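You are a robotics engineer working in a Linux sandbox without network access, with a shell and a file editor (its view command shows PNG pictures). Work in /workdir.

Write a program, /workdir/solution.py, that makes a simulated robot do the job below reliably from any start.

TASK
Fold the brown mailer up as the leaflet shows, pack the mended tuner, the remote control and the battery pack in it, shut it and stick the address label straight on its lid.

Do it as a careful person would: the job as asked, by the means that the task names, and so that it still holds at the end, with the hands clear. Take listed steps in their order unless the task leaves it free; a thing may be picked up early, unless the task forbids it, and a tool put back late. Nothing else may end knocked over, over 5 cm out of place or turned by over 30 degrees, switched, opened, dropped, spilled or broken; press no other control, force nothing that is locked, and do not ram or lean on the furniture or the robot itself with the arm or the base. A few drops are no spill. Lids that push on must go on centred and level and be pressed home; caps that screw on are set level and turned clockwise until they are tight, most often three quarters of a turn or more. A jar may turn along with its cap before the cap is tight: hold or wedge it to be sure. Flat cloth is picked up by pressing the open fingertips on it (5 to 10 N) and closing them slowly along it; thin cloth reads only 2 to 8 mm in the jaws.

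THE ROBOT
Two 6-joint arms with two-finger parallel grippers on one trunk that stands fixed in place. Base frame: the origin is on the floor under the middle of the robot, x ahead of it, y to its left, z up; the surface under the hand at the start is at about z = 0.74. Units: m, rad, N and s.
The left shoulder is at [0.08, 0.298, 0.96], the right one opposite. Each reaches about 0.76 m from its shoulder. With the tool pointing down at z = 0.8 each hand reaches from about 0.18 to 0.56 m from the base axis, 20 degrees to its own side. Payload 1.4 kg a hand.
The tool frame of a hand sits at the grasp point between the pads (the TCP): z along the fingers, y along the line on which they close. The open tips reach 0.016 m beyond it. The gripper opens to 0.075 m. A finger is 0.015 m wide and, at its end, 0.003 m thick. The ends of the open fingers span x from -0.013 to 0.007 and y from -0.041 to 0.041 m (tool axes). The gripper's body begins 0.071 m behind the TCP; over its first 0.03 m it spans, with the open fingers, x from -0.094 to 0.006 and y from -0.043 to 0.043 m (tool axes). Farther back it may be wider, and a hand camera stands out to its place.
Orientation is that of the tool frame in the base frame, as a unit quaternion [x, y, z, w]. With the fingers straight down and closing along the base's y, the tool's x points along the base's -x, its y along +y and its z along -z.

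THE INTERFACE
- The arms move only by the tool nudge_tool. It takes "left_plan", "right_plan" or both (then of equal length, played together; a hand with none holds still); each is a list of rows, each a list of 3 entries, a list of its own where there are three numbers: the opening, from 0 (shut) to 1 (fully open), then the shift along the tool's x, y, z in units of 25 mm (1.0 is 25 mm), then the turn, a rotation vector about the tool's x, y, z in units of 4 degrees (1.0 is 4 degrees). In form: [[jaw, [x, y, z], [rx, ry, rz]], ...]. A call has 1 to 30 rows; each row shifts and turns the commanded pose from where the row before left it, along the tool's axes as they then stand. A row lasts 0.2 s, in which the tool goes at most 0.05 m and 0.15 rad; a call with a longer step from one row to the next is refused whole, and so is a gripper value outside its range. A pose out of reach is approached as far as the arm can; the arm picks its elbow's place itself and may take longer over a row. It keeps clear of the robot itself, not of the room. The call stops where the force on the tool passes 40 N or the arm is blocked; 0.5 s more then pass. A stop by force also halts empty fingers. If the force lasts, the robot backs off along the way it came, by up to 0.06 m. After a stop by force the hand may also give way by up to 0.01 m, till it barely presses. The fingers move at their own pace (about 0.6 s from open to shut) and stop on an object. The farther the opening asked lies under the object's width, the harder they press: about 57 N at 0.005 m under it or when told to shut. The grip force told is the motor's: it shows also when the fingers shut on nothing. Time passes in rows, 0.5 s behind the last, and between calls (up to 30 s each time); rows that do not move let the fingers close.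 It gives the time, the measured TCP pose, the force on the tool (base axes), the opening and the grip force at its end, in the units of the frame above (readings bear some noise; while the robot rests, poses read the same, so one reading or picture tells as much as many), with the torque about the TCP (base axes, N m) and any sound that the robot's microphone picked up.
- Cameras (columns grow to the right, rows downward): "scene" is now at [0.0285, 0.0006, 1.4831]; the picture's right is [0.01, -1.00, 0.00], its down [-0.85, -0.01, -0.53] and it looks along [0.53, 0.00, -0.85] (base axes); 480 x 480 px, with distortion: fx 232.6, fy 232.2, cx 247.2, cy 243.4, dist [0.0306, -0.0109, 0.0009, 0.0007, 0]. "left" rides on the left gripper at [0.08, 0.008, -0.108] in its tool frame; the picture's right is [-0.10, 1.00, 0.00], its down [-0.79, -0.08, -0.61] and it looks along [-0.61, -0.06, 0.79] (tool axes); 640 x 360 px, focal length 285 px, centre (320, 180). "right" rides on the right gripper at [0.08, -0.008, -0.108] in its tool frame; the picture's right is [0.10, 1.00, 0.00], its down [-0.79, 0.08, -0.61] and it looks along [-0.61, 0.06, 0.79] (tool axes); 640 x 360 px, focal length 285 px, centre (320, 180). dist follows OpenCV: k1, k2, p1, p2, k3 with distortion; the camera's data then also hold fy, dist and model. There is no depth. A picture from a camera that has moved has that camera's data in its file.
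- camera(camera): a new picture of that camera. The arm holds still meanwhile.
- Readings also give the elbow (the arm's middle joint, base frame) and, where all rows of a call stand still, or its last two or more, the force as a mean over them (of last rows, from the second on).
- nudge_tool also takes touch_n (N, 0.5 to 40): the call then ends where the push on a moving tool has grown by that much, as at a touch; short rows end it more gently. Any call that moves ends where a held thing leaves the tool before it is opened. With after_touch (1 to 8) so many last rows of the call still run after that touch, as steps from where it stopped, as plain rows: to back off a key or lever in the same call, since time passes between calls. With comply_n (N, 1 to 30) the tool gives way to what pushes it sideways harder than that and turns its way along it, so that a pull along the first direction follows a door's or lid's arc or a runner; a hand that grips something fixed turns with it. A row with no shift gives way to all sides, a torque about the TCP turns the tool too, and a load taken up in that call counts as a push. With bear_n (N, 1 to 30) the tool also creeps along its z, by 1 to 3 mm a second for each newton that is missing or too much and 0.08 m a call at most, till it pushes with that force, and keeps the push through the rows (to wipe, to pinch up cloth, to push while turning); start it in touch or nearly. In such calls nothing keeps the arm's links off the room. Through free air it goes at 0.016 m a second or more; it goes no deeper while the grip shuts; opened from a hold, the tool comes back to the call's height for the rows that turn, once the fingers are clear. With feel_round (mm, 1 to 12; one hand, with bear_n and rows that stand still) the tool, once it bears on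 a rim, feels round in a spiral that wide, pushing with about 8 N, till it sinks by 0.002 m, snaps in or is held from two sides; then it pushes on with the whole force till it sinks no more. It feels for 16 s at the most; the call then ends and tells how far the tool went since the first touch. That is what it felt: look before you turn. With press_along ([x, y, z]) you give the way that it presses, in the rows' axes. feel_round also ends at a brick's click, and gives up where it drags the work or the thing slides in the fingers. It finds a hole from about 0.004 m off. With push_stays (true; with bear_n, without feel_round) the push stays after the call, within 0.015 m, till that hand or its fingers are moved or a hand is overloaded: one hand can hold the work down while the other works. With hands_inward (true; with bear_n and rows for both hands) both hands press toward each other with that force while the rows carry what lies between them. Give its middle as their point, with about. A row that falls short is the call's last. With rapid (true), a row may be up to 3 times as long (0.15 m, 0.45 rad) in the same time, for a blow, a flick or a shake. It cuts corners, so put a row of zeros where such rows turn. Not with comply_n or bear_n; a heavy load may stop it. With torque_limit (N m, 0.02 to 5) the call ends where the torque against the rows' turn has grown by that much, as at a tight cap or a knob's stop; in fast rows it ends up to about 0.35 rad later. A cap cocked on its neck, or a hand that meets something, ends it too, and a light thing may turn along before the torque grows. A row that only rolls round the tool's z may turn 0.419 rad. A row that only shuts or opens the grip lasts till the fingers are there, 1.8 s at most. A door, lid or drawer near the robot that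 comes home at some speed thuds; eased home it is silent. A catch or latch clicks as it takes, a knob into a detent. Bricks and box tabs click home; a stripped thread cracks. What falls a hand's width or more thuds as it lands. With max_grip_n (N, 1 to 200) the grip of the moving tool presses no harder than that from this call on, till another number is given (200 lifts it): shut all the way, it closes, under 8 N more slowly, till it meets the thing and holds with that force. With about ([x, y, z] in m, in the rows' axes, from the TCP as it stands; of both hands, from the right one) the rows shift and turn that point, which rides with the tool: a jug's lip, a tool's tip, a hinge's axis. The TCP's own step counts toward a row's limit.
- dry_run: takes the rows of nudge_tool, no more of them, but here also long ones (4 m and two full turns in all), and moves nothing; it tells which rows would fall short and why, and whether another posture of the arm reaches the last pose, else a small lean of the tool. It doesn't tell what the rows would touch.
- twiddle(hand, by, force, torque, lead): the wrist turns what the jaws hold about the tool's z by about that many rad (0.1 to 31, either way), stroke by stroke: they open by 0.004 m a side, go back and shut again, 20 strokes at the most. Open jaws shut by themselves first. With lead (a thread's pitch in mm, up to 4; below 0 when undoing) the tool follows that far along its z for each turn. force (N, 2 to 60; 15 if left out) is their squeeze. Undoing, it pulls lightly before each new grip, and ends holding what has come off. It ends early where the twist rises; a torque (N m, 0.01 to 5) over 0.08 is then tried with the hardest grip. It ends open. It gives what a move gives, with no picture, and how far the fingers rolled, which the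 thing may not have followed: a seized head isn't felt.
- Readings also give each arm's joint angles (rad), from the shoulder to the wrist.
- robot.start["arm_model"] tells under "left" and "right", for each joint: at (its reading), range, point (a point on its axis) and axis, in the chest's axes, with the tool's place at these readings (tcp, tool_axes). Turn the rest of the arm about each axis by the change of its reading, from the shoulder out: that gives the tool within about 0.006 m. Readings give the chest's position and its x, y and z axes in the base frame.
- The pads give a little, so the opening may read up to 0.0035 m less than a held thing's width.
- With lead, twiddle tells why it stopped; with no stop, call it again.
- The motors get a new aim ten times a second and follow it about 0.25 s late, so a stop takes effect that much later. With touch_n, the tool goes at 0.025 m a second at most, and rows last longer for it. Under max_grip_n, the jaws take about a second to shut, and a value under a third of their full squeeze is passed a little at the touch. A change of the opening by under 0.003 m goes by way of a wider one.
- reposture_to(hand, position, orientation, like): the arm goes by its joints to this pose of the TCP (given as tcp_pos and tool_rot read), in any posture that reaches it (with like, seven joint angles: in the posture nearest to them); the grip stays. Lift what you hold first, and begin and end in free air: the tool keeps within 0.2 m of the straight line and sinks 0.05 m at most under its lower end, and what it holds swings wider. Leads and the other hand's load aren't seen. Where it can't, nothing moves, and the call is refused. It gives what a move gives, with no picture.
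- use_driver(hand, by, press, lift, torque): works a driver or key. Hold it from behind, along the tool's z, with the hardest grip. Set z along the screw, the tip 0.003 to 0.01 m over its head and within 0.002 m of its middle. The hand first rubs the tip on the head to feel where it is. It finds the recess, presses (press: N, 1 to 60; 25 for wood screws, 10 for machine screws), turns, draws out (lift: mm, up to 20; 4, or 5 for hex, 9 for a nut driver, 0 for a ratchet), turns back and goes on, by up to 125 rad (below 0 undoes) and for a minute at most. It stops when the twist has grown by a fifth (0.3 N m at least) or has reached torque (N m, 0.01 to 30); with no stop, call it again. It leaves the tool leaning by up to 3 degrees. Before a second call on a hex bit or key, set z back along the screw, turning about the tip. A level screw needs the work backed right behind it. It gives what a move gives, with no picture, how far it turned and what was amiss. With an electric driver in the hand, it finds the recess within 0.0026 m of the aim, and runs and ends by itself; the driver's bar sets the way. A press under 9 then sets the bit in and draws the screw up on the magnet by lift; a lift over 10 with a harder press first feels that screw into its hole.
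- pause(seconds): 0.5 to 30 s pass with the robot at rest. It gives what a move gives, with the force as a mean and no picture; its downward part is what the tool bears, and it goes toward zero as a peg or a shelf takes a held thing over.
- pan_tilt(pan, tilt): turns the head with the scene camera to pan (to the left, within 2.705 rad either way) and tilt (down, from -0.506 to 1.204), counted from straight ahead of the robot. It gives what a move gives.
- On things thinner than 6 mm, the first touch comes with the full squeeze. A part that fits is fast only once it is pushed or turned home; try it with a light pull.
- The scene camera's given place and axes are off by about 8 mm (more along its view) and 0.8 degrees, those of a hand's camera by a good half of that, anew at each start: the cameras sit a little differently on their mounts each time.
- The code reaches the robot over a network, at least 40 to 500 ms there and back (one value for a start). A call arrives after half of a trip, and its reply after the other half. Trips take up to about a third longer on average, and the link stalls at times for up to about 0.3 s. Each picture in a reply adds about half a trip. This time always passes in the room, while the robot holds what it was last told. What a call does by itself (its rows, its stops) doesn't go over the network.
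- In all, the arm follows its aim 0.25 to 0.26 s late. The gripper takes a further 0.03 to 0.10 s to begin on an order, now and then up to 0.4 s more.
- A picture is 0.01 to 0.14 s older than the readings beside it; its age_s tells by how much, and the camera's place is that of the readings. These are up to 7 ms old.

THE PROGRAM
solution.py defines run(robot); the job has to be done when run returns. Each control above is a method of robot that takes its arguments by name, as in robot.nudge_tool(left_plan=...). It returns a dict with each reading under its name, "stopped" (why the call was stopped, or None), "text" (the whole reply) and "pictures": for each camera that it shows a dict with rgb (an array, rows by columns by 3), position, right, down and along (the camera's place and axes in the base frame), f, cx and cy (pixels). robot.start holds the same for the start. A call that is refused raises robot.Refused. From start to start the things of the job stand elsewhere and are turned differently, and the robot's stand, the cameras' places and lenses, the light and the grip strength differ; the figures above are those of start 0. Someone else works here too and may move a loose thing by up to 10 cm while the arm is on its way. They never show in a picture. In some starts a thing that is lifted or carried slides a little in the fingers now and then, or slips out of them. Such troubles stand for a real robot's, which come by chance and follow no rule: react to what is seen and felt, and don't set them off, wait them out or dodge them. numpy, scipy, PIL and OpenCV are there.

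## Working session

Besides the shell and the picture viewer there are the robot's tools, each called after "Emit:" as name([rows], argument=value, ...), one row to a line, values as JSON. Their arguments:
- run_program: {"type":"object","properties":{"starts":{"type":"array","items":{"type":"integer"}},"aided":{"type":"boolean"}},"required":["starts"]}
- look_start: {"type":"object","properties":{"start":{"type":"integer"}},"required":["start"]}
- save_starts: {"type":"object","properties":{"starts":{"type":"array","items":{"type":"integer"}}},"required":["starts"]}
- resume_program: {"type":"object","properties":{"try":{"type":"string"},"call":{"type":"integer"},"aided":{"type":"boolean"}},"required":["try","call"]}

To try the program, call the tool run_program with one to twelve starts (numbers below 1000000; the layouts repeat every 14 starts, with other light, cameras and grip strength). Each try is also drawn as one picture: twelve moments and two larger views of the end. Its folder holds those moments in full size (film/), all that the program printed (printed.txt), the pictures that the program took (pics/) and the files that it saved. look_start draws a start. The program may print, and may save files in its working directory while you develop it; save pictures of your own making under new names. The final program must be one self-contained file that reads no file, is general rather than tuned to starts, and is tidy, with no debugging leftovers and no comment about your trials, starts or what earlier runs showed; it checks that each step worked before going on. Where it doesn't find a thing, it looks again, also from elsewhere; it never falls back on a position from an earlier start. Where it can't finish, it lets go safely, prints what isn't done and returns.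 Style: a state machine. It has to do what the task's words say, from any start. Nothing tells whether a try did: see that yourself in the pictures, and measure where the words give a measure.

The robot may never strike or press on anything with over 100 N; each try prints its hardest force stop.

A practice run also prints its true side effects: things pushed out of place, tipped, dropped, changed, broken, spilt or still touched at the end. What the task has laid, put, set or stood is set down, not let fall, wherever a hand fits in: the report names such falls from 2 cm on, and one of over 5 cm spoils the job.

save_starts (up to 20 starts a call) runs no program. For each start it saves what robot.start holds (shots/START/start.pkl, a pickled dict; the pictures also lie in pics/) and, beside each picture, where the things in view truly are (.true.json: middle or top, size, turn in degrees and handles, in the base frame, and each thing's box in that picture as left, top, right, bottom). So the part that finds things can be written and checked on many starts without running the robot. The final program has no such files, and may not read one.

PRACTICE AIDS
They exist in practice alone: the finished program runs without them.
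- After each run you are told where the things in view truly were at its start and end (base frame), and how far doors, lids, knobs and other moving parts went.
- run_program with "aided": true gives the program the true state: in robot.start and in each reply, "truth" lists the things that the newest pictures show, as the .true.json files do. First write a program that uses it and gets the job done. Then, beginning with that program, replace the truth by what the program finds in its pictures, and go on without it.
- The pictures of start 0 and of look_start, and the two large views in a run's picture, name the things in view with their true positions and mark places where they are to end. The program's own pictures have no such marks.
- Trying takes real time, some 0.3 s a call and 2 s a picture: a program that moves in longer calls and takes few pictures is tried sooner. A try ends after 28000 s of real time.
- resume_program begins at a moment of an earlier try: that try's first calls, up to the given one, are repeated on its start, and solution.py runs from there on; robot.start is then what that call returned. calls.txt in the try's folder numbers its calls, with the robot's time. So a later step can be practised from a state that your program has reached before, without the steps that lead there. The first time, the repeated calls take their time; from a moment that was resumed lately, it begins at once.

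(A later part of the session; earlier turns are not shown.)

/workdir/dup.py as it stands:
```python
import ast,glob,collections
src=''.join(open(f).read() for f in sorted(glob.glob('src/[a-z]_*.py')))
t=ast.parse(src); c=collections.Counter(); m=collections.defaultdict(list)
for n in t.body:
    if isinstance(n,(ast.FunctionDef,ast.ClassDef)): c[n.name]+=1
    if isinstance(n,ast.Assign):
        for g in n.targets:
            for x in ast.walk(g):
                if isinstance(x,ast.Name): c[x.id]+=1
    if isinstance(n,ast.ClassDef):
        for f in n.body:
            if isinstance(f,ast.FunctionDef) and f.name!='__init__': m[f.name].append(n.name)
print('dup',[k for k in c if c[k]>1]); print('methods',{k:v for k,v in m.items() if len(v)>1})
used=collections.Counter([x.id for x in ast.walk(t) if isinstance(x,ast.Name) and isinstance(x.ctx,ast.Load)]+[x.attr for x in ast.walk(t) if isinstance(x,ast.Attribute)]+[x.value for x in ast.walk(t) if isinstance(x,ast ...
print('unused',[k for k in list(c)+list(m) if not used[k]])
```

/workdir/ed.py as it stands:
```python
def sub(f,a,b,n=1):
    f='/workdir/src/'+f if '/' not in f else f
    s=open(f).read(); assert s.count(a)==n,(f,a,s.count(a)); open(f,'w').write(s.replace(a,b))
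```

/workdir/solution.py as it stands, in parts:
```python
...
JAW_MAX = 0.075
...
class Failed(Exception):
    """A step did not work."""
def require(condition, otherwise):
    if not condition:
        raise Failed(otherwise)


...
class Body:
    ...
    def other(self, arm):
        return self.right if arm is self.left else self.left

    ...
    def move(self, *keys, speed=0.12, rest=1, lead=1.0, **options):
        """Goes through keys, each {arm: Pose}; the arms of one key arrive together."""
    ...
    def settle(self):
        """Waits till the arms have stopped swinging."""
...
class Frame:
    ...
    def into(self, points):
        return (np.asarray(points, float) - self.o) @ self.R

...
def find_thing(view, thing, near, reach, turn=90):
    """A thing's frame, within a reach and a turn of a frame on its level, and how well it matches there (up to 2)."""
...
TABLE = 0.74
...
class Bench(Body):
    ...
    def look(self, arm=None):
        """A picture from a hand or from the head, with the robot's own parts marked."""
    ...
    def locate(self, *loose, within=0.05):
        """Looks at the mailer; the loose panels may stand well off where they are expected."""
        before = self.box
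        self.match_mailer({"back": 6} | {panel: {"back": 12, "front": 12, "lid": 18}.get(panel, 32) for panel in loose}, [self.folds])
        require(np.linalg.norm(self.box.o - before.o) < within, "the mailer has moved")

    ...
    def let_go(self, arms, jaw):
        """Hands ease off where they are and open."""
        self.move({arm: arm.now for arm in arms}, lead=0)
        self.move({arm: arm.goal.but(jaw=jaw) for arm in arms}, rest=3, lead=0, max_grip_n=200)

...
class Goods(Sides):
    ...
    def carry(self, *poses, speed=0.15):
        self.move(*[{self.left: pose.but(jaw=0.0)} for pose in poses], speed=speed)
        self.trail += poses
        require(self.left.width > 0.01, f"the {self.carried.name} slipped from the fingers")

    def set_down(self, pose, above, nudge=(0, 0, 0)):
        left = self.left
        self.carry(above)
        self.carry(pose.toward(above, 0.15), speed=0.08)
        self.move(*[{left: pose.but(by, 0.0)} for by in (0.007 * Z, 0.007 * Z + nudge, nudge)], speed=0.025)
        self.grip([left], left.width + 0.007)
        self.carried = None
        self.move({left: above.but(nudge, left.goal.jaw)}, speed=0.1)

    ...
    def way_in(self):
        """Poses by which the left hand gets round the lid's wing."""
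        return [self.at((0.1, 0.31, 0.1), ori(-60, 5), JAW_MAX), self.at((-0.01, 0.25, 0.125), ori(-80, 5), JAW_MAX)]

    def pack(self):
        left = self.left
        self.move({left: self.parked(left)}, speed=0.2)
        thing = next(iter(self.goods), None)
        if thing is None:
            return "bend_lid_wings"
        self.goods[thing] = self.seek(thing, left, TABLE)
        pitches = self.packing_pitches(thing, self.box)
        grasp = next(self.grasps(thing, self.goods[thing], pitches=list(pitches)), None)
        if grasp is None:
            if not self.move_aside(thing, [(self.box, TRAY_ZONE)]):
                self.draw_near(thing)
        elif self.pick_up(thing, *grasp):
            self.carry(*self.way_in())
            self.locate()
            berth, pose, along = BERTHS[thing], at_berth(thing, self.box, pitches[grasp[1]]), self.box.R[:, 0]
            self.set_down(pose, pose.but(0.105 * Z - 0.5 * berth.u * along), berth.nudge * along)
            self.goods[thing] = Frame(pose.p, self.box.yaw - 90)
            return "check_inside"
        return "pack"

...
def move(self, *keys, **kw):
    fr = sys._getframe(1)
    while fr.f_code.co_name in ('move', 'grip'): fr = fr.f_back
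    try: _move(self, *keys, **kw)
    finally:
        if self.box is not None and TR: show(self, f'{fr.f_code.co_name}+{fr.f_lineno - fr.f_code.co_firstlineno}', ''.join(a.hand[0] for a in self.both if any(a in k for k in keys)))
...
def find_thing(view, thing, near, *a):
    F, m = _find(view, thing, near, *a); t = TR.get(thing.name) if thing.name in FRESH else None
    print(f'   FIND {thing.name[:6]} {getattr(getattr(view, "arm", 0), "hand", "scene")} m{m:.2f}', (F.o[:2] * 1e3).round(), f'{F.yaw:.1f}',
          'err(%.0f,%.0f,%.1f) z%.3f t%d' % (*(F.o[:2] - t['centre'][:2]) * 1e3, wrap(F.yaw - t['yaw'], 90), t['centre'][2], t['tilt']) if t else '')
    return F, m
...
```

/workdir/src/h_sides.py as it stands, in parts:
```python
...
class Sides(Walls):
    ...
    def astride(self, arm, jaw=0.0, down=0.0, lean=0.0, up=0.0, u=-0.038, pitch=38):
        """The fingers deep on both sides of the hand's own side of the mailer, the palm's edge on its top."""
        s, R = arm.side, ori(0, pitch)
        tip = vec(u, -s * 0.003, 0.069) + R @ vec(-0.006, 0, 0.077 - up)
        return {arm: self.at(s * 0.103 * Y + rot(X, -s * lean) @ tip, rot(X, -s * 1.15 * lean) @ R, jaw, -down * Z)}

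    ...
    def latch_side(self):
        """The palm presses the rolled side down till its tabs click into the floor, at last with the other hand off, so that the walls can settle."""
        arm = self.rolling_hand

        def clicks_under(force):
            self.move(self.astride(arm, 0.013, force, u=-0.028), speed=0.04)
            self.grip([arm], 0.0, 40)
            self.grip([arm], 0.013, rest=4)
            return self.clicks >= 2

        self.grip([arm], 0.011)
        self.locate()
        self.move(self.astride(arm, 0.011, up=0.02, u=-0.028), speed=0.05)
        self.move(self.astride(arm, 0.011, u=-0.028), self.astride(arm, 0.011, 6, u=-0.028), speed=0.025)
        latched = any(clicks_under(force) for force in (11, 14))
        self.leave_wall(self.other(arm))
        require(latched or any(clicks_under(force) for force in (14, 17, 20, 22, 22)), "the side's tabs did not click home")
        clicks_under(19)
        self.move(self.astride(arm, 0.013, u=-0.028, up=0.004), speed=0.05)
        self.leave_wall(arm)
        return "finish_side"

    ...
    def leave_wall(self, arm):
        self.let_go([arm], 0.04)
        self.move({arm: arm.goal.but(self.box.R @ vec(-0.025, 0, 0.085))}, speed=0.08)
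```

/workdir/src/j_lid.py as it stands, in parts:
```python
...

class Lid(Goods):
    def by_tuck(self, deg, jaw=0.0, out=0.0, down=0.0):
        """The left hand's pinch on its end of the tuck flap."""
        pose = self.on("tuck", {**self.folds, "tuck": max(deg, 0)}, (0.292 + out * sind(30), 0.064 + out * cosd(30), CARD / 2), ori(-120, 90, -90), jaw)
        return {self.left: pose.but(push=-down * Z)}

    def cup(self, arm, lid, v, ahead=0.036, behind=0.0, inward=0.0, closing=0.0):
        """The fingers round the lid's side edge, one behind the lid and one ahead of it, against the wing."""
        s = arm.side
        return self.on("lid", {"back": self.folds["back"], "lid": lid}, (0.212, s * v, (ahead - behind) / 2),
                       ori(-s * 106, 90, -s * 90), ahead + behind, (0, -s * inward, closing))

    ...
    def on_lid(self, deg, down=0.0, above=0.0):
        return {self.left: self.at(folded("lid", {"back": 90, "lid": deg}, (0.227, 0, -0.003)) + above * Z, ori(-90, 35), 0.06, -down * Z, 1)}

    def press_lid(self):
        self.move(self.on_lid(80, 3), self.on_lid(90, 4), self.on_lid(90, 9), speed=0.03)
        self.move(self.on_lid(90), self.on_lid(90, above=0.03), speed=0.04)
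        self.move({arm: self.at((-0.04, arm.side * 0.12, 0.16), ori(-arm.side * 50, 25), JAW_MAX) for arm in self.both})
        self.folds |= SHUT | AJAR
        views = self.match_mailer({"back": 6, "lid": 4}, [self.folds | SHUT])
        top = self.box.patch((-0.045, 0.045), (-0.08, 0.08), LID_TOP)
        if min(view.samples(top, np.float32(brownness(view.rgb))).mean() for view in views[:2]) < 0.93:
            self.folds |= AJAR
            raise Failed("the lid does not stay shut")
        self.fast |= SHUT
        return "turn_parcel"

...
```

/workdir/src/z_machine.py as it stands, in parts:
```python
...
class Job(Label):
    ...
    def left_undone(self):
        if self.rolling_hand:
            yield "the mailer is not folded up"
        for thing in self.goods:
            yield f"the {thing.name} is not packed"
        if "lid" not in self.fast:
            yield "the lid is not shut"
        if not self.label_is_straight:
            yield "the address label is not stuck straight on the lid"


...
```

```bash
cd /workdir && python3 - <<'E'
from ed import sub
sub('h_sides.py','''        """The palm presses the rolled side down till its tabs click into the floor, at last with the other hand off, so that the walls can settle."""
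        arm = self.rolling_hand

        def clicks_under(force):
            self.move(self.astride(arm, 0.013, force, u=-0.028), speed=0.04)
            self.grip([arm], 0.0, 40)
            self.grip([arm], 0.013, rest=4)
            return self.clicks >= 2
''','''        """The palm presses the rolled side down till its tabs click into the floor; the other hand lets go bit by bit, so that the walls can settle."""
        arm, holder = self.rolling_hand, self.other(self.rolling_hand)

        def press(force):
            self.move(self.astride(arm, 0.013, force, u=-0.028), speed=0.04)
            self.grip([arm], 0.0, 40)
            self.grip([arm], 0.013, rest=4)

        def press_till_it_clicks(times):
            for _ in range(times):
                if self.clicks < 2:
                    press(14)
''')
sub('h_sides.py','''        latched = any(clicks_under(force) for force in (11, 14))
        self.leave_wall(self.other(arm))
        require(latched or any(clicks_under(force) for force in (14, 17, 20, 22, 22)), "the side's tabs did not click home")
        clicks_under(19)
''','''        press(11)
        if self.clicks < 2:
            self.let_go([holder], holder.width + 0.007)
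            press_till_it_clicks(3)
        self.leave_wall(holder)
        press_till_it_clicks(4)
        if self.clicks < 2:
            self.let_go([arm], JAW_MAX)
            raise Failed("the side's tabs did not click home")
        press(19)
''')
sub('i_goods.py','''    def set_down(self, pose, above, nudge=(0, 0, 0)):''','''    def shift_in_hand(self):
        """How far the thing that is carried lies off its usual place along the pads, as the hand's camera sees it."""
        view, taken, now = self.look(self.left), self.trail[0], self.left.now
        turn = taken.R @ now.R.T
        view.p, view.R = taken.p + turn @ (view.p - now.p), turn @ view.R
        grip = Frame([*taken.p[:2], TABLE], np.degrees(np.arctan2(-taken.R[0, 1], taken.R[1, 1])))
        return abs(grip.into(find_thing(view, self.carried, grip, 0.07, 5)[0].o)[0] - 0.005)

    def set_down(self, pose, above, nudge=(0, 0, 0)):''')
sub('i_goods.py','''            self.carry(*self.way_in())
            self.locate()
''','''            self.carry(*self.way_in())
            require(self.shift_in_hand() < 0.019 or self.failures["pack"] > 2, f"the {thing.name} has shifted in the fingers")
            self.locate()
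''')
sub('j_lid.py','''class Lid(Goods):
''','''class Lid(Goods):
    lid_is_flush = False

''')
sub('j_lid.py','''self.on_lid(90, 9), speed=0.03)
''','''self.on_lid(90, 9), speed=0.03)
        self.lid_is_flush = self.left.now.p[2] < self.left.goal.p[2] + 0.0015
''')
sub('z_machine.py','''        if "lid" not in self.fast:
            yield''','''        if "lid" not in self.fast or not self.lid_is_flush:
            yield''')
E
cat src/[a-z]_*.py > solution.py; python3 -c "import solution"; python3 dup.py; cat lat.py; ls runs | tail -20
```

```text
dup []
methods {'toward': ['Pose', 'Frame'], 'at': ['EdgeMap', 'Bench']}
unused ['run']
import sys,glob,re,pickle,io
class Dummy:
    def __init__(s,*a,**k): pass
    def __new__(c,*a,**k): return object.__new__(c)
class U(pickle.Unpickler):
    def persistent_load(s,k): return None if k=='robot' else Dummy
for d in sorted(sum([glob.glob(f'runs/{r}_start*') for r in sys.argv[1:]],[])):
    try: L=open(d+'/log.txt').read().split('\n')
    except: continue
    i=[k for k,l in enumerate(L) if l.startswith('## latch_side')]
    if not i: continue
    want=[]; cl=0
    for l in L[i[0]+1:]:
        if l.startswith('## '): break
        cl+=l.count('click,')+l.endswith('click')
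        m=re.match(r'#(\d+) (clicks_under\+[123]|leave_wall)',l)
        if m:
            want.append((int(m[1]),m[2][-1],cl))
            if cl>=2: break
    f=open(d+'/cks.pkl','rb'); got={}
    while f.peek(1):
        n,b=pickle.load(f)
        if n in [w[0] for w in want]: got[n]=b
    out=[]
    for n,t,cl in want:
        if t=='l': out.append('|'); continue
        T=U(io.BytesIO(got[n])).load()[1]; g=lambda k:T['brown mailer '+k]['now']
        out.append((f"F{g('front wall'):.1f} B{g('back wall'):.1f} " if t=='1' else '')+f"{g('left wall top'):.0f}/{g('left wall top')+g('left inner wall')-180:.1f}"+'*'*cl)
    print(d[5:],' '.join(out))
118_start140
118_start141
118_start142
118_start143
118_start144
118_start145
118_start147
118_start148
118_start149
118_start150
118_start152
118_start160
119_start149
120_start149
121_start149
122_start149
123_start149
124_start149
125_start149
126_start149
```

```bash
cd /workdir && grep -n "press_till_it_clicks\|shift_in_hand\|lid_is_flush" src/*.py solution.py; ls runs | tail -3; python3 lat.py 111 | cut -c1-220
```

```text
src/h_sides.py:216:        def press_till_it_clicks(times):
src/h_sides.py:228:            press_till_it_clicks(3)
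src/h_sides.py:230:        press_till_it_clicks(4)
src/i_goods.py:160:    def shift_in_hand(self):
src/i_goods.py:266:            require(self.shift_in_hand() < 0.019 or self.failures["pack"] > 2, f"the {thing.name} has shifted in the fingers")
src/j_lid.py:11:    lid_is_flush = False
src/j_lid.py:126:        self.lid_is_flush = self.left.now.p[2] < self.left.goal.p[2] + 0.0015
src/z_machine.py:90:        if "lid" not in self.fast or not self.lid_is_flush:
solution.py:1617:        def press_till_it_clicks(times):
solution.py:1629:            press_till_it_clicks(3)
solution.py:1631:        press_till_it_clicks(4)
solution.py:1828:    def shift_in_hand(self):
solution.py:1934:            require(self.shift_in_hand() < 0.019 or self.failures["pack"] > 2, f"the {thing.name} has shifted in the fingers")
solution.py:1996:    lid_is_flush = False
solution.py:2111:        self.lid_is_flush = self.left.now.p[2] < self.left.goal.p[2] + 0.0015
solution.py:2349:        if "lid" not in self.fast or not self.lid_is_flush:
124_start149
125_start149
126_start149
111_start112 F91.0 B89.3 70/-1.5 79/0.3 87/-0.6**
111_start113 F87.0 B87.7 70/-1.5 72/0.1 91/-0.5**
111_start116 F91.0 B90.3 92/0.4**
111_start118 F87.6 B88.0 92/-0.6**
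111_start119 F88.6 B89.4 92/-0.6**
111_start120 F88.3 B91.0 78/-0.8 82/0.4**
111_start121 F91.0 B89.7 70/-1.7 73/0.1 90/-0.6**
111_start122 F87.6 B87.6 70/-2.2 72/0.1 91/-0.5**
111_start124 F90.8 B91.0 70/-1.1 70/0.1 70/-1.3 F90.8 B91.0 70/-1.3 71/0.1 70/-1.3 | F83.3 B90.7 70/-1.5 70/0.0 80/-0.6**
111_start129 F90.6 B88.8 70/-1.6 76/0.2 90/-0.5**
111_start132 F91.0 B87.9 70/-1.4 72/0.2 70/-1.3 F91.0 B87.9 70/-1.3 72/0.1 90/-0.6**
111_start146 F87.4 B87.8 70/-1.4 75/0.2 91/-0.5**
```

Emit:
run_program(starts=[145,149], aided=false)

```text
start 145: the program ran to its end; ended at 1282 s after 689 calls; force stops 0; side effects: none; picture: runs/127_start145/film.png
truly, at the start (base frame, m): brown mailer middle [0.38, 0.066, 0.742], turned -75.0 degrees; mended tuner middle [0.548, 0.339, 0.749], turned -13.0 degrees; brown mailer inside top [0.384, 0.067, 0.743], turned -75.0 degrees; remote control middle [0.345, 0.345, 0.748], turned -88.0 degrees; battery pack middle [0.688, 0.307, 0.748], turned -116.0 degrees; address label middle [0.344, -0.385, 0.815], turned -93.0 degrees; brown mailer left inner wall middle [0.323, 0.277, 0.742], turned to -0.0 degrees (shut 90.0, open 0.0); brown mailer left wall top middle [0.334, 0.239, 0.742], turned to -0.0 degrees (shut 90.0, open 0.0); brown mailer front wall middle [0.283, 0.039, 0.741], turned to 0.0 degrees (shut 90.0, open 0.0); brown mailer right front ear middle [0.318, -0.085, 0.742], turned to 0.0 degrees (shut 90.0, open 0.0); brown mailer left outer wall middle [0.344, 0.201, 0.742], turned to 0.1 degrees (shut 90.0, open 0.0); brown mailer left front ear middle [0.251, 0.164, 0.741], turned to -0.0 degrees (shut 90.0, open 0.0); brown mailer right outer wall middle [0.417, -0.07, 0.742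], turned to 0.0 degrees (shut 90.0, open 0.0); brown mailer left back ear middle [0.443, 0.216, 0.742], turned to 0.0 degrees (shut 90.0, open 0.0); brown mailer right wall top middle [0.427, -0.108, 0.742], turned to -0.0 degrees (shut 90.0, open 0.0); brown mailer right inner wall middle [0.437, -0.146, 0.742], turned to -0.0 degrees (shut 90.0, open 0.0)
truly, at the end (base frame, m): address label middle [0.463, -0.079, 0.814], turned -72.0 degrees; label feeder middle [0.377, -0.387, 0.777], turned -93.0 degrees; folded grey t-shirt middle [0.458, 0.561, 0.769], turned -89.0 degrees; folded grey t-shirt middle [0.475, 0.566, 0.749], turned -91.0 degrees; brown mailer right front ear middle [0.452, -0.163, 0.779], turned to 89.7 degrees (shut 90.0, open 0.0); brown mailer right wall top middle [0.489, -0.151, 0.815], turned to 88.3 degrees (shut 90.0, open 0.0); brown mailer right outer wall middle [0.49, -0.154, 0.778], turned to 89.6 degrees (shut 90.0, open 0.0); brown mailer right inner wall middle [0.488, -0.147, 0.779], turned to 91.1 degrees (shut 90.0, open 0.0); brown mailer right lid wing middle [0.486, -0.136, 0.785], turned to 103.0 degrees (shut 90.0, open 0.0); brown mailer front wall middle [0.394, -0.077, 0.778], turned to 84.4 degrees (shut 90.0, open 0.0); green t-shirt middle [0.628, -0.406, 0.763], its own corners (two of the hem, then the upper outer ends) [[0.696, -0.346, 0.746], [0.612, -0.427, 0.742], [0.585, -0.24, 0.741], [0.75, -0.314, 0.741]], the middle of its top edge [0.644, -0.27, 0.748], 21% lying open; brown mailer tuck flap middle [0.4, -0.074, 0.777], turned to 87.5 degrees (shut 90.0, open 0.0)
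truly, parts that move: brown mailer left inner wall turns from 90 (shut) to 0 (open) degrees: -0 at the start, -0.3 to 111.1 on the way, 89.8 at the end; brown mailer left wall top turns from 90 (shut) to 0 (open) degrees: -0 at the start, -0.2 to 99.3 on the way, 89.5 at the end; brown mailer front wall turns from 90 (shut) to 0 (open) degrees: 0 at the start, 0 to 92.1 on the way, 84.4 at the end; brown mailer right front ear turns from 90 (shut) to 0 (open) degrees: 0 at the start, 0 to 172 on the way, 89.7 at the end; brown mailer left outer wall turns from 90 (shut) to 0 (open) degrees: 0.1 at the start, -0.1 to 90.4 on the way, 89.6 at the end; brown mailer left front ear turns from 90 (shut) to 0 (open) degrees: -0 at the start, -0 to 172 on the way, 89.6 at the end; brown mailer right outer wall turns from 90 (shut) to 0 (open) degrees: 0 at the start, -0.1 to 90.4 on the way, 89.6 at the end; brown mailer left back ear turns from 90 (shut) to 0 (open) degrees: 0 at the start, -5.4 to 171.1 on the way, 89.6 at the end
The mailer is folded, packed, shut and labelled.

start 149: the program ran to its end; ended at 1293 s after 747 calls; force stops 0; side effects: none; picture: runs/127_start149/film.png
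truly, at the start (base frame, m): brown mailer middle [0.355, 0.123, 0.741], turned -97.0 degrees; mended tuner middle [0.639, 0.32, 0.749], turned -2.0 degrees; brown mailer inside top [0.359, 0.123, 0.743], turned -97.0 degrees; remote control middle [0.323, 0.42, 0.748], turned -74.0 degrees; battery pack middle [0.601, 0.417, 0.748], turned -97.0 degrees; address label middle [0.317, -0.223, 0.815], turned -112.0 degrees; brown mailer right front ear middle [0.24, 0.008, 0.741], turned to -0.0 degrees (shut 90.0, open 0.0); brown mailer right outer wall middle [0.337, -0.016, 0.741], turned to 0.0 degrees (shut 90.0, open 0.0); brown mailer right wall top middle [0.332, -0.055, 0.741], turned to 0.0 degrees (shut 90.0, open 0.0); brown mailer left inner wall middle [0.383, 0.341, 0.741], turned to 0.0 degrees (shut 90.0, open 0.0); brown mailer right inner wall middle [0.327, -0.094, 0.741], turned to 0.0 degrees (shut 90.0, open 0.0); brown mailer left wall top middle [0.378, 0.302, 0.741], turned to 0.0 degrees (shut 90.0, open 0.0); brown mailer left outer wall middle [0.373, 0.262, 0.741], turned to -0.0 degrees (shut 90.0, open 0.0); brown mailer left front ear middle [0.273, 0.264, 0.741], turned to -0.0 degrees (shut 90.0, open 0.0); brown mailer front wall middle [0.255, 0.136, 0.741], turned to 0.0 degrees (shut 90.0, open 0.0); brown mailer right back ear middle [0.437, -0.017, 0.741], turned to 0.0 degrees (shut 90.0, open 0.0)
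truly, at the end (base frame, m): address label middle [0.468, -0.018, 0.814], turned -61.0 degrees; label feeder middle [0.347, -0.236, 0.777], turned -112.0 degrees; folded grey t-shirt middle [0.458, 0.661, 0.769], turned -89.0 degrees; folded grey t-shirt middle [0.475, 0.666, 0.749], turned -91.0 degrees; brown mailer left wall top middle [0.414, 0.089, 0.815], turned to 85.3 degrees (shut 90.0, open 0.0); brown mailer left outer wall middle [0.412, 0.092, 0.778], turned to 89.6 degrees (shut 90.0, open 0.0); brown mailer left lid wing middle [0.418, 0.083, 0.785], turned to 89.2 degrees (shut 90.0, open 0.0); brown mailer right front ear middle [0.474, -0.105, 0.779], turned to 89.9 degrees (shut 90.0, open 0.0); green t-shirt middle [0.628, -0.306, 0.763], its own corners (two of the hem, then the upper outer ends) [[0.696, -0.246, 0.746], [0.612, -0.327, 0.742], [0.585, -0.141, 0.741], [0.75, -0.214, 0.742]], the middle of its top edge [0.644, -0.17, 0.748], 21% lying open
truly, parts that move: brown mailer right front ear turns from 90 (shut) to 0 (open) degrees: -0 at the start, -0 to 172 on the way, 89.9 at the end; brown mailer right outer wall turns from 90 (shut) to 0 (open) degrees: 0 at the start, -0.1 to 90.4 on the way, 89.6 at the end; brown mailer right wall top turns from 90 (shut) to 0 (open) degrees: 0 at the start, -29.8 to 90.7 on the way, 86.3 at the end; brown mailer left inner wall turns from 90 (shut) to 0 (open) degrees: 0 at the start, -0.7 to 119.8 on the way, 94 at the end; brown mailer right inner wall turns from 90 (shut) to 0 (open) degrees: 0 at the start, -20.7 to 110.7 on the way, 93.1 at the end; brown mailer left wall top turns from 90 (shut) to 0 (open) degrees: 0 at the start, -0.5 to 89.9 on the way, 85.3 at the end; brown mailer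 left outer wall turns from 90 (shut) to 0 (open) degrees: -0 at the start, -0 to 90.3 on the way, 89.6 at the end; brown mailer left front ear turns from 90 (shut) to 0 (open) degrees: -0 at the start, -0 to 172 on the way, 89.7 at the end
raise_side: the side does not come up
The mailer is folded, packed, shut and labelled.
```

```bash
cd /workdir && ls -la --time-style=full-iso runs/127_start145 runs/127_start149 | head -30; ls -la --time-style=full-iso runs/127_start145/pics | sed -n '4p;$p'; cp solution.py old/solution_127_tidy.py; cp -r src old/src_127; uptime; ps aux --sort=-%cpu | head -5
```

```text
runs/127_start145:
total 1256
drwxr-xr-x   4 agent agent    4096 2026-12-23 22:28:21.334219440 +0000 .
drwxr-xr-x 288 agent agent   12288 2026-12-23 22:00:18.234295027 +0000 ..
-rw-r--r--   1 agent agent   14523 1970-01-01 00:00:00.000000000 +0000 calls.txt
drwxr-xr-x   2 agent agent    4096 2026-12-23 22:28:21.258219444 +0000 film
-rw-r--r--   1 agent agent 1095400 1970-01-01 00:00:00.000000000 +0000 film.png
drwxr-xr-x   2 agent agent   20480 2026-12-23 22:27:40.491818619 +0000 pics
-rw-r--r--   1 agent agent      49 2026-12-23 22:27:43.434221142 +0000 printed.txt
-rw-r--r--   1 agent agent  122487 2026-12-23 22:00:17.103538648 +0000 solution.py

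runs/127_start149:
total 1180
drwxr-xr-x   4 agent agent    4096 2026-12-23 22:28:13.046219813 +0000 .
drwxr-xr-x 288 agent agent   12288 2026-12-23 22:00:18.234295027 +0000 ..
-rw-r--r--   1 agent agent   15769 1970-01-01 00:00:00.000000000 +0000 calls.txt
drwxr-xr-x   2 agent agent    4096 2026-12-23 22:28:12.986219815 +0000 film
-rw-r--r--   1 agent agent 1017668 1970-01-01 00:00:00.000000000 +0000 film.png
drwxr-xr-x   2 agent agent   20480 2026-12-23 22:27:30.861644191 +0000 pics
-rw-r--r--   1 agent agent      87 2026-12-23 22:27:33.870221572 +0000 printed.txt
-rw-r--r--   1 agent agent  122487 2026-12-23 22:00:18.240772515 +0000 solution.py
-rw-r--r-- 1 agent agent    198 1970-01-01 00:00:00.000000000 +0000 000_left.json
-rw-r--r-- 1 agent agent 351237 1970-01-01 00:00:00.000000000 +0000 723_left.png
 22:28:35 up 20:31,  0 users,  load average: 0.16, 0.07, 0.07
USER       PID %CPU %MEM    VSZ   RSS TTY      STAT START   TIME COMMAND
root     13534  0.5  0.0      0     0 ?        I    10:17   3:54 [kdamond.0]
root         1  0.5  0.4  70292 17228 ?        S<Ll 01:57   6:16 /process_api --firecracker-init --addr 0.0.0.0:2024 --max-ws-buffer-size 32768 --block-local-connections --log-vsock-port 5002 --control-vsock-port 5001 --listen-vsock-port 2024 --tcp-readiness-only --auth-required
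root     27682  0.0  0.0      0     0 ?        I    22:24   0:00 [kworker/1:1-events]
```

View /workdir/runs/127_start149/film.png

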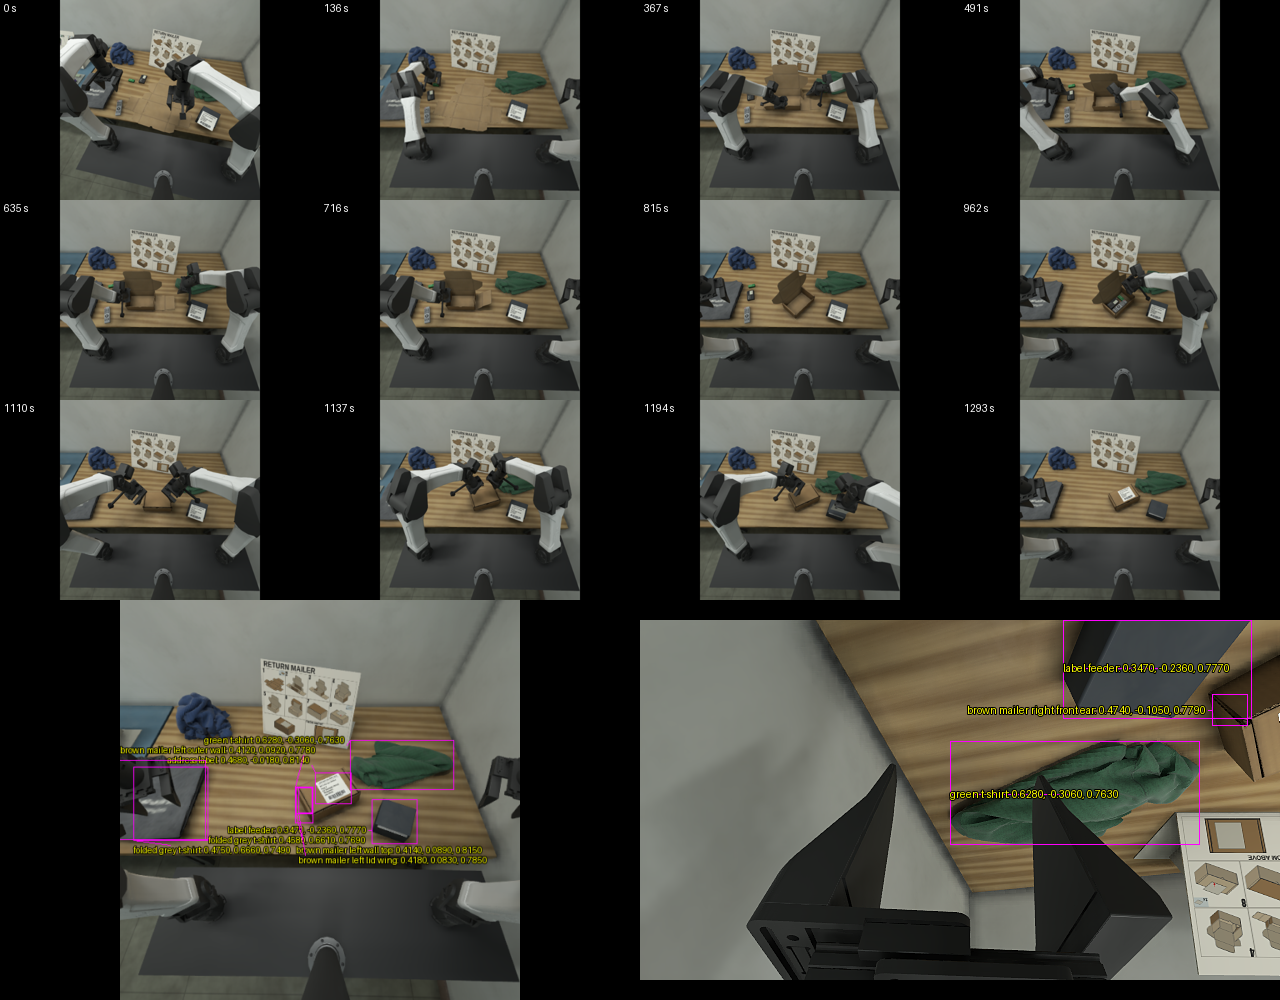

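Emit:
run_program(starts=[151,153,154,155,156,157,158,159,161,162,163,174], aided=false)

```text
start 151: the program ran to its end; ended at 1057 s after 687 calls; force stops 0; side effects: none; picture: runs/128_start151/film.png
truly, at the start (base frame, m): brown mailer middle [0.386, -0.011, 0.741], turned -87.0 degrees; mended tuner middle [0.548, 0.233, 0.749], turned 5.0 degrees; brown mailer inside top [0.39, -0.011, 0.743], turned -87.0 degrees; remote control middle [0.358, 0.298, 0.748], turned -81.0 degrees; battery pack middle [0.706, 0.187, 0.748], turned -135.0 degrees; address label middle [0.378, -0.364, 0.815], turned -98.0 degrees; brown mailer front wall middle [0.286, -0.016, 0.741], turned to 0.0 degrees (shut 90.0, open 0.0); brown mailer right front ear middle [0.293, -0.145, 0.741], turned to -0.0 degrees (shut 90.0, open 0.0); brown mailer right outer wall middle [0.393, -0.151, 0.741], turned to -0.0 degrees (shut 90.0, open 0.0); brown mailer right wall top middle [0.395, -0.191, 0.741], turned to 0.0 degrees (shut 90.0, open 0.0); brown mailer right inner wall middle [0.397, -0.23, 0.741], turned to 0.0 degrees (shut 90.0, open 0.0); brown mailer right back ear middle [0.491, -0.135, 0.741], turned to 0.0 degrees (shut 90.0, open 0.0); brown mailer back wall middle [0.487, -0.006, 0.741], turned to 0.0 degrees (shut 90.0, open 0.0); brown mailer left front ear middle [0.281, 0.113, 0.741], turned to -0.0 degrees (shut 90.0, open 0.0); brown mailer left outer wall middle [0.379, 0.129, 0.741], turned to 0.0 degrees (shut 90.0, open 0.0); folded grey t-shirt middle [0.459, 0.511, 0.769], turned -89.0 degrees
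truly, at the end (base frame, m): address label middle [0.462, -0.081, 0.814], turned -72.0 degrees; label feeder middle [0.411, -0.369, 0.777], turned -98.0 degrees; folded grey t-shirt middle [0.459, 0.511, 0.769], turned -89.0 degrees; folded grey t-shirt middle [0.476, 0.516, 0.749], turned -91.0 degrees; brown mailer right front ear middle [0.454, -0.165, 0.779], turned to 89.5 degrees (shut 90.0, open 0.0); brown mailer right wall top middle [0.491, -0.153, 0.815], turned to 86.6 degrees (shut 90.0, open 0.0); brown mailer right outer wall middle [0.492, -0.156, 0.778], turned to 89.6 degrees (shut 90.0, open 0.0); brown mailer right inner wall middle [0.489, -0.149, 0.779], turned to 92.8 degrees (shut 90.0, open 0.0); brown mailer right lid wing middle [0.487, -0.139, 0.785], turned to 103.0 degrees (shut 90.0, open 0.0); brown mailer front wall middle [0.394, -0.08, 0.778], turned to 84.5 degrees (shut 90.0, open 0.0); brown mailer tuck flap middle [0.4, -0.078, 0.777], turned to 88.2 degrees (shut 90.0, open 0.0); green t-shirt middle [0.628, -0.456, 0.763], its own corners (two of the hem, then the upper outer ends) [[0.696, -0.397, 0.746], [0.612, -0.477, 0.742], [0.585, -0.291, 0.741], [0.75, -0.364, 0.742]], the middle of its top edge [0.644, -0.321, 0.748], 21% lying open
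truly, parts that move: brown mailer front wall turns from 90 (shut) to 0 (open) degrees: 0 at the start, 0 to 92.1 on the way, 84.5 at the end; brown mailer right front ear turns from 90 (shut) to 0 (open) degrees: -0 at the start, -0 to 172 on the way, 89.5 at the end; brown mailer right outer wall turns from 90 (shut) to 0 (open) degrees: -0 at the start, -0.2 to 90.4 on the way, 89.6 at the end; brown mailer right wall top turns from 90 (shut) to 0 (open) degrees: 0 at the start, -0.4 to 91.4 on the way, 86.6 at the end; brown mailer right inner wall turns from 90 (shut) to 0 (open) degrees: 0 at the start, -0.7 to 111.8 on the way, 92.8 at the end; brown mailer right back ear turns from 90 (shut) to 0 (open) degrees: 0 at the start, -5 to 170.6 on the way, 89.6 at the end; brown mailer back wall turns from 90 (shut) to 0 (open) degrees: 0 at the start, 0 to 91.1 on the way, 90.8 at the end; brown mailer left front ear turns from 90 (shut) to 0 (open) degrees: -0 at the start, -0 to 172 on the way, 89.6 at the end
The mailer is folded, packed, shut and labelled.

start 153: the program ran to its end; ended at 1110 s after 729 calls; force stops 0; side effects: none; picture: runs/128_start153/film.png
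truly, at the start (base frame, m): brown mailer middle [0.338, 0.011, 0.741], turned -94.0 degrees; mended tuner middle [0.51, 0.327, 0.749], turned 35.0 degrees; brown mailer inside top [0.342, 0.011, 0.743], turned -94.0 degrees; remote control middle [0.3, 0.352, 0.748], turned -86.0 degrees; battery pack middle [0.236, 0.275, 0.748], turned -97.0 degrees; address label middle [0.253, -0.364, 0.815], turned -113.0 degrees; brown mailer right front ear middle [0.23, -0.11, 0.741], turned to 0.0 degrees (shut 90.0, open 0.0); brown mailer left inner wall middle [0.354, 0.229, 0.742], turned to 0.0 degrees (shut 90.0, open 0.0); brown mailer front wall middle [0.238, 0.018, 0.741], turned to 0.0 degrees (shut 90.0, open 0.0); brown mailer right outer wall middle [0.328, -0.129, 0.741], turned to 0.0 degrees (shut 90.0, open 0.0); brown mailer left wall top middle [0.351, 0.19, 0.742], turned to 0.0 degrees (shut 90.0, open 0.0); brown mailer right wall top middle [0.325, -0.168, 0.742], turned to 0.0 degrees (shut 90.0, open 0.0); brown mailer left outer wall middle [0.348, 0.151, 0.741], turned to 0.0 degrees (shut 90.0, open 0.0); brown mailer left front ear middle [0.249, 0.147, 0.741], turned to 0.0 degrees (shut 90.0, open 0.0); brown mailer right inner wall middle [0.322, -0.208, 0.742], turned to 0.0 degrees (shut 90.0, open 0.0); brown mailer right back ear middle [0.428, -0.125, 0.741], turned to 0.0 degrees (shut 90.0, open 0.0)
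truly, at the end (base frame, m): address label middle [0.458, -0.081, 0.814], turned -77.0 degrees; label feeder middle [0.283, -0.377, 0.777], turned -113.0 degrees; folded grey t-shirt middle [0.408, 0.561, 0.769], turned -89.0 degrees; folded grey t-shirt middle [0.425, 0.566, 0.749], turned -91.0 degrees; brown mailer right front ear middle [0.441, -0.164, 0.779], turned to 89.6 degrees (shut 90.0, open 0.0); brown mailer right wall top middle [0.479, -0.155, 0.815], turned to 86.7 degrees (shut 90.0, open 0.0); green t-shirt middle [0.578, -0.406, 0.763], its own corners (two of the hem, then the upper outer ends) [[0.646, -0.346, 0.746], [0.562, -0.427, 0.742], [0.535, -0.241, 0.741], [0.7, -0.314, 0.742]], the middle of its top edge [0.594, -0.27, 0.748], 21% lying open; brown mailer right outer wall middle [0.48, -0.158, 0.778], turned to 89.6 degrees (shut 90.0, open 0.0); brown mailer right inner wall middle [0.478, -0.151, 0.779], turned to 92.7 degrees (shut 90.0, open 0.0); brown mailer right lid wing middle [0.477, -0.141, 0.785], turned to 102.9 degrees (shut 90.0, open 0.0); brown mailer front wall middle [0.389, -0.074, 0.778], turned to 84.4 degrees (shut 90.0, open 0.0); brown mailer tuck flap middle [0.395, -0.072, 0.777], turned to 88.0 degrees (shut 90.0, open 0.0)
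truly, parts that move: brown mailer right front ear turns from 90 (shut) to 0 (open) degrees: 0 at the start, 0 to 172 on the way, 89.6 at the end; brown mailer left inner wall turns from 90 (shut) to 0 (open) degrees: 0 at the start, 0 to 110.8 on the way, 89.6 at the end; brown mailer front wall turns from 90 (shut) to 0 (open) degrees: 0 at the start, 0 to 92.1 on the way, 84.4 at the end; brown mailer right outer wall turns from 90 (shut) to 0 (open) degrees: 0 at the start, 0 to 90.4 on the way, 89.6 at the end; brown mailer left wall top turns from 90 (shut) to 0 (open) degrees: 0 at the start, 0 to 99.3 on the way, 89.8 at the end; brown mailer right wall top turns from 90 (shut) to 0 (open) degrees: 0 at the start, -0.2 to 91.9 on the way, 86.7 at the end; brown mailer left outer wall turns from 90 (shut) to 0 (open) degrees: 0 at the start, 0 to 90.4 on the way, 89.6 at the end; brown mailer left front ear turns from 90 (shut) to 0 (open) degrees: 0 at the start, 0 to 172 on the way, 89.6 at the end
The mailer is folded, packed, shut and labelled.

start 154: the program ran to its end; ended at 1063 s after 738 calls; force stops 2, the hardest at 40 N; side effects: none; picture: runs/128_start154/film.png
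truly, at the start (base frame, m): brown mailer middle [0.385, 0.107, 0.741], turned -63.0 degrees; mended tuner middle [0.776, 0.331, 0.749], turned -32.0 degrees; brown mailer inside top [0.389, 0.109, 0.743], turned -63.0 degrees; remote control middle [0.377, 0.381, 0.748], turned -113.0 degrees; battery pack middle [0.595, 0.392, 0.748], turned 91.0 degrees; address label middle [0.394, -0.341, 0.815], turned -92.0 degrees; brown mailer left wall top middle [0.304, 0.268, 0.741], turned to 0.0 degrees (shut 90.0, open 0.0); brown mailer left outer wall middle [0.322, 0.232, 0.741], turned to 0.0 degrees (shut 90.0, open 0.0); brown mailer left inner wall middle [0.287, 0.303, 0.741], turned to 0.0 degrees (shut 90.0, open 0.0); brown mailer front wall middle [0.296, 0.062, 0.741], turned to 0.0 degrees (shut 90.0, open 0.0); brown mailer left back ear middle [0.416, 0.267, 0.741], turned to 0.0 degrees (shut 90.0, open 0.0); brown mailer right front ear middle [0.355, -0.053, 0.741], turned to -0.0 degrees (shut 90.0, open 0.0); brown mailer left front ear middle [0.239, 0.177, 0.741], turned to -0.0 degrees (shut 90.0, open 0.0); brown mailer back wall middle [0.475, 0.153, 0.741], turned to -0.0 degrees (shut 90.0, open 0.0); brown mailer left lid wing middle [0.51, 0.304, 0.741], turned to 0.0 degrees (shut 90.0, open 0.0); brown mailer right outer wall middle [0.449, -0.018, 0.741], turned to -0.0 degrees (shut 90.0, open 0.0)
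truly, at the end (base frame, m): address label middle [0.452, -0.079, 0.814], turned -73.0 degrees; label feeder middle [0.427, -0.342, 0.777], turned -92.0 degrees; folded grey t-shirt middle [0.459, 0.611, 0.769], turned -89.0 degrees; brown mailer right front ear middle [0.445, -0.166, 0.779], turned to 89.6 degrees (shut 90.0, open 0.0); folded grey t-shirt middle [0.476, 0.616, 0.749], turned -91.0 degrees; brown mailer right wall top middle [0.482, -0.155, 0.815], turned to 87.2 degrees (shut 90.0, open 0.0); brown mailer right outer wall middle [0.483, -0.158, 0.778], turned to 89.6 degrees (shut 90.0, open 0.0); brown mailer right inner wall middle [0.481, -0.151, 0.779], turned to 92.2 degrees (shut 90.0, open 0.0); brown mailer right lid wing middle [0.479, -0.141, 0.785], turned to 102.9 degrees (shut 90.0, open 0.0); brown mailer front wall middle [0.388, -0.079, 0.778], turned to 84.4 degrees (shut 90.0, open 0.0); brown mailer tuck flap middle [0.394, -0.078, 0.777], turned to 88.1 degrees (shut 90.0, open 0.0); green t-shirt middle [0.628, -0.356, 0.763], its own corners (two of the hem, then the upper outer ends) [[0.696, -0.297, 0.746], [0.612, -0.377, 0.742], [0.584, -0.191, 0.741], [0.75, -0.264, 0.741]], the middle of its top edge [0.644, -0.221, 0.748], 21% lying open; brown mailer lid middle [0.453, -0.059, 0.812], turned to 91.4 degrees (shut 90.0, open 0.0)
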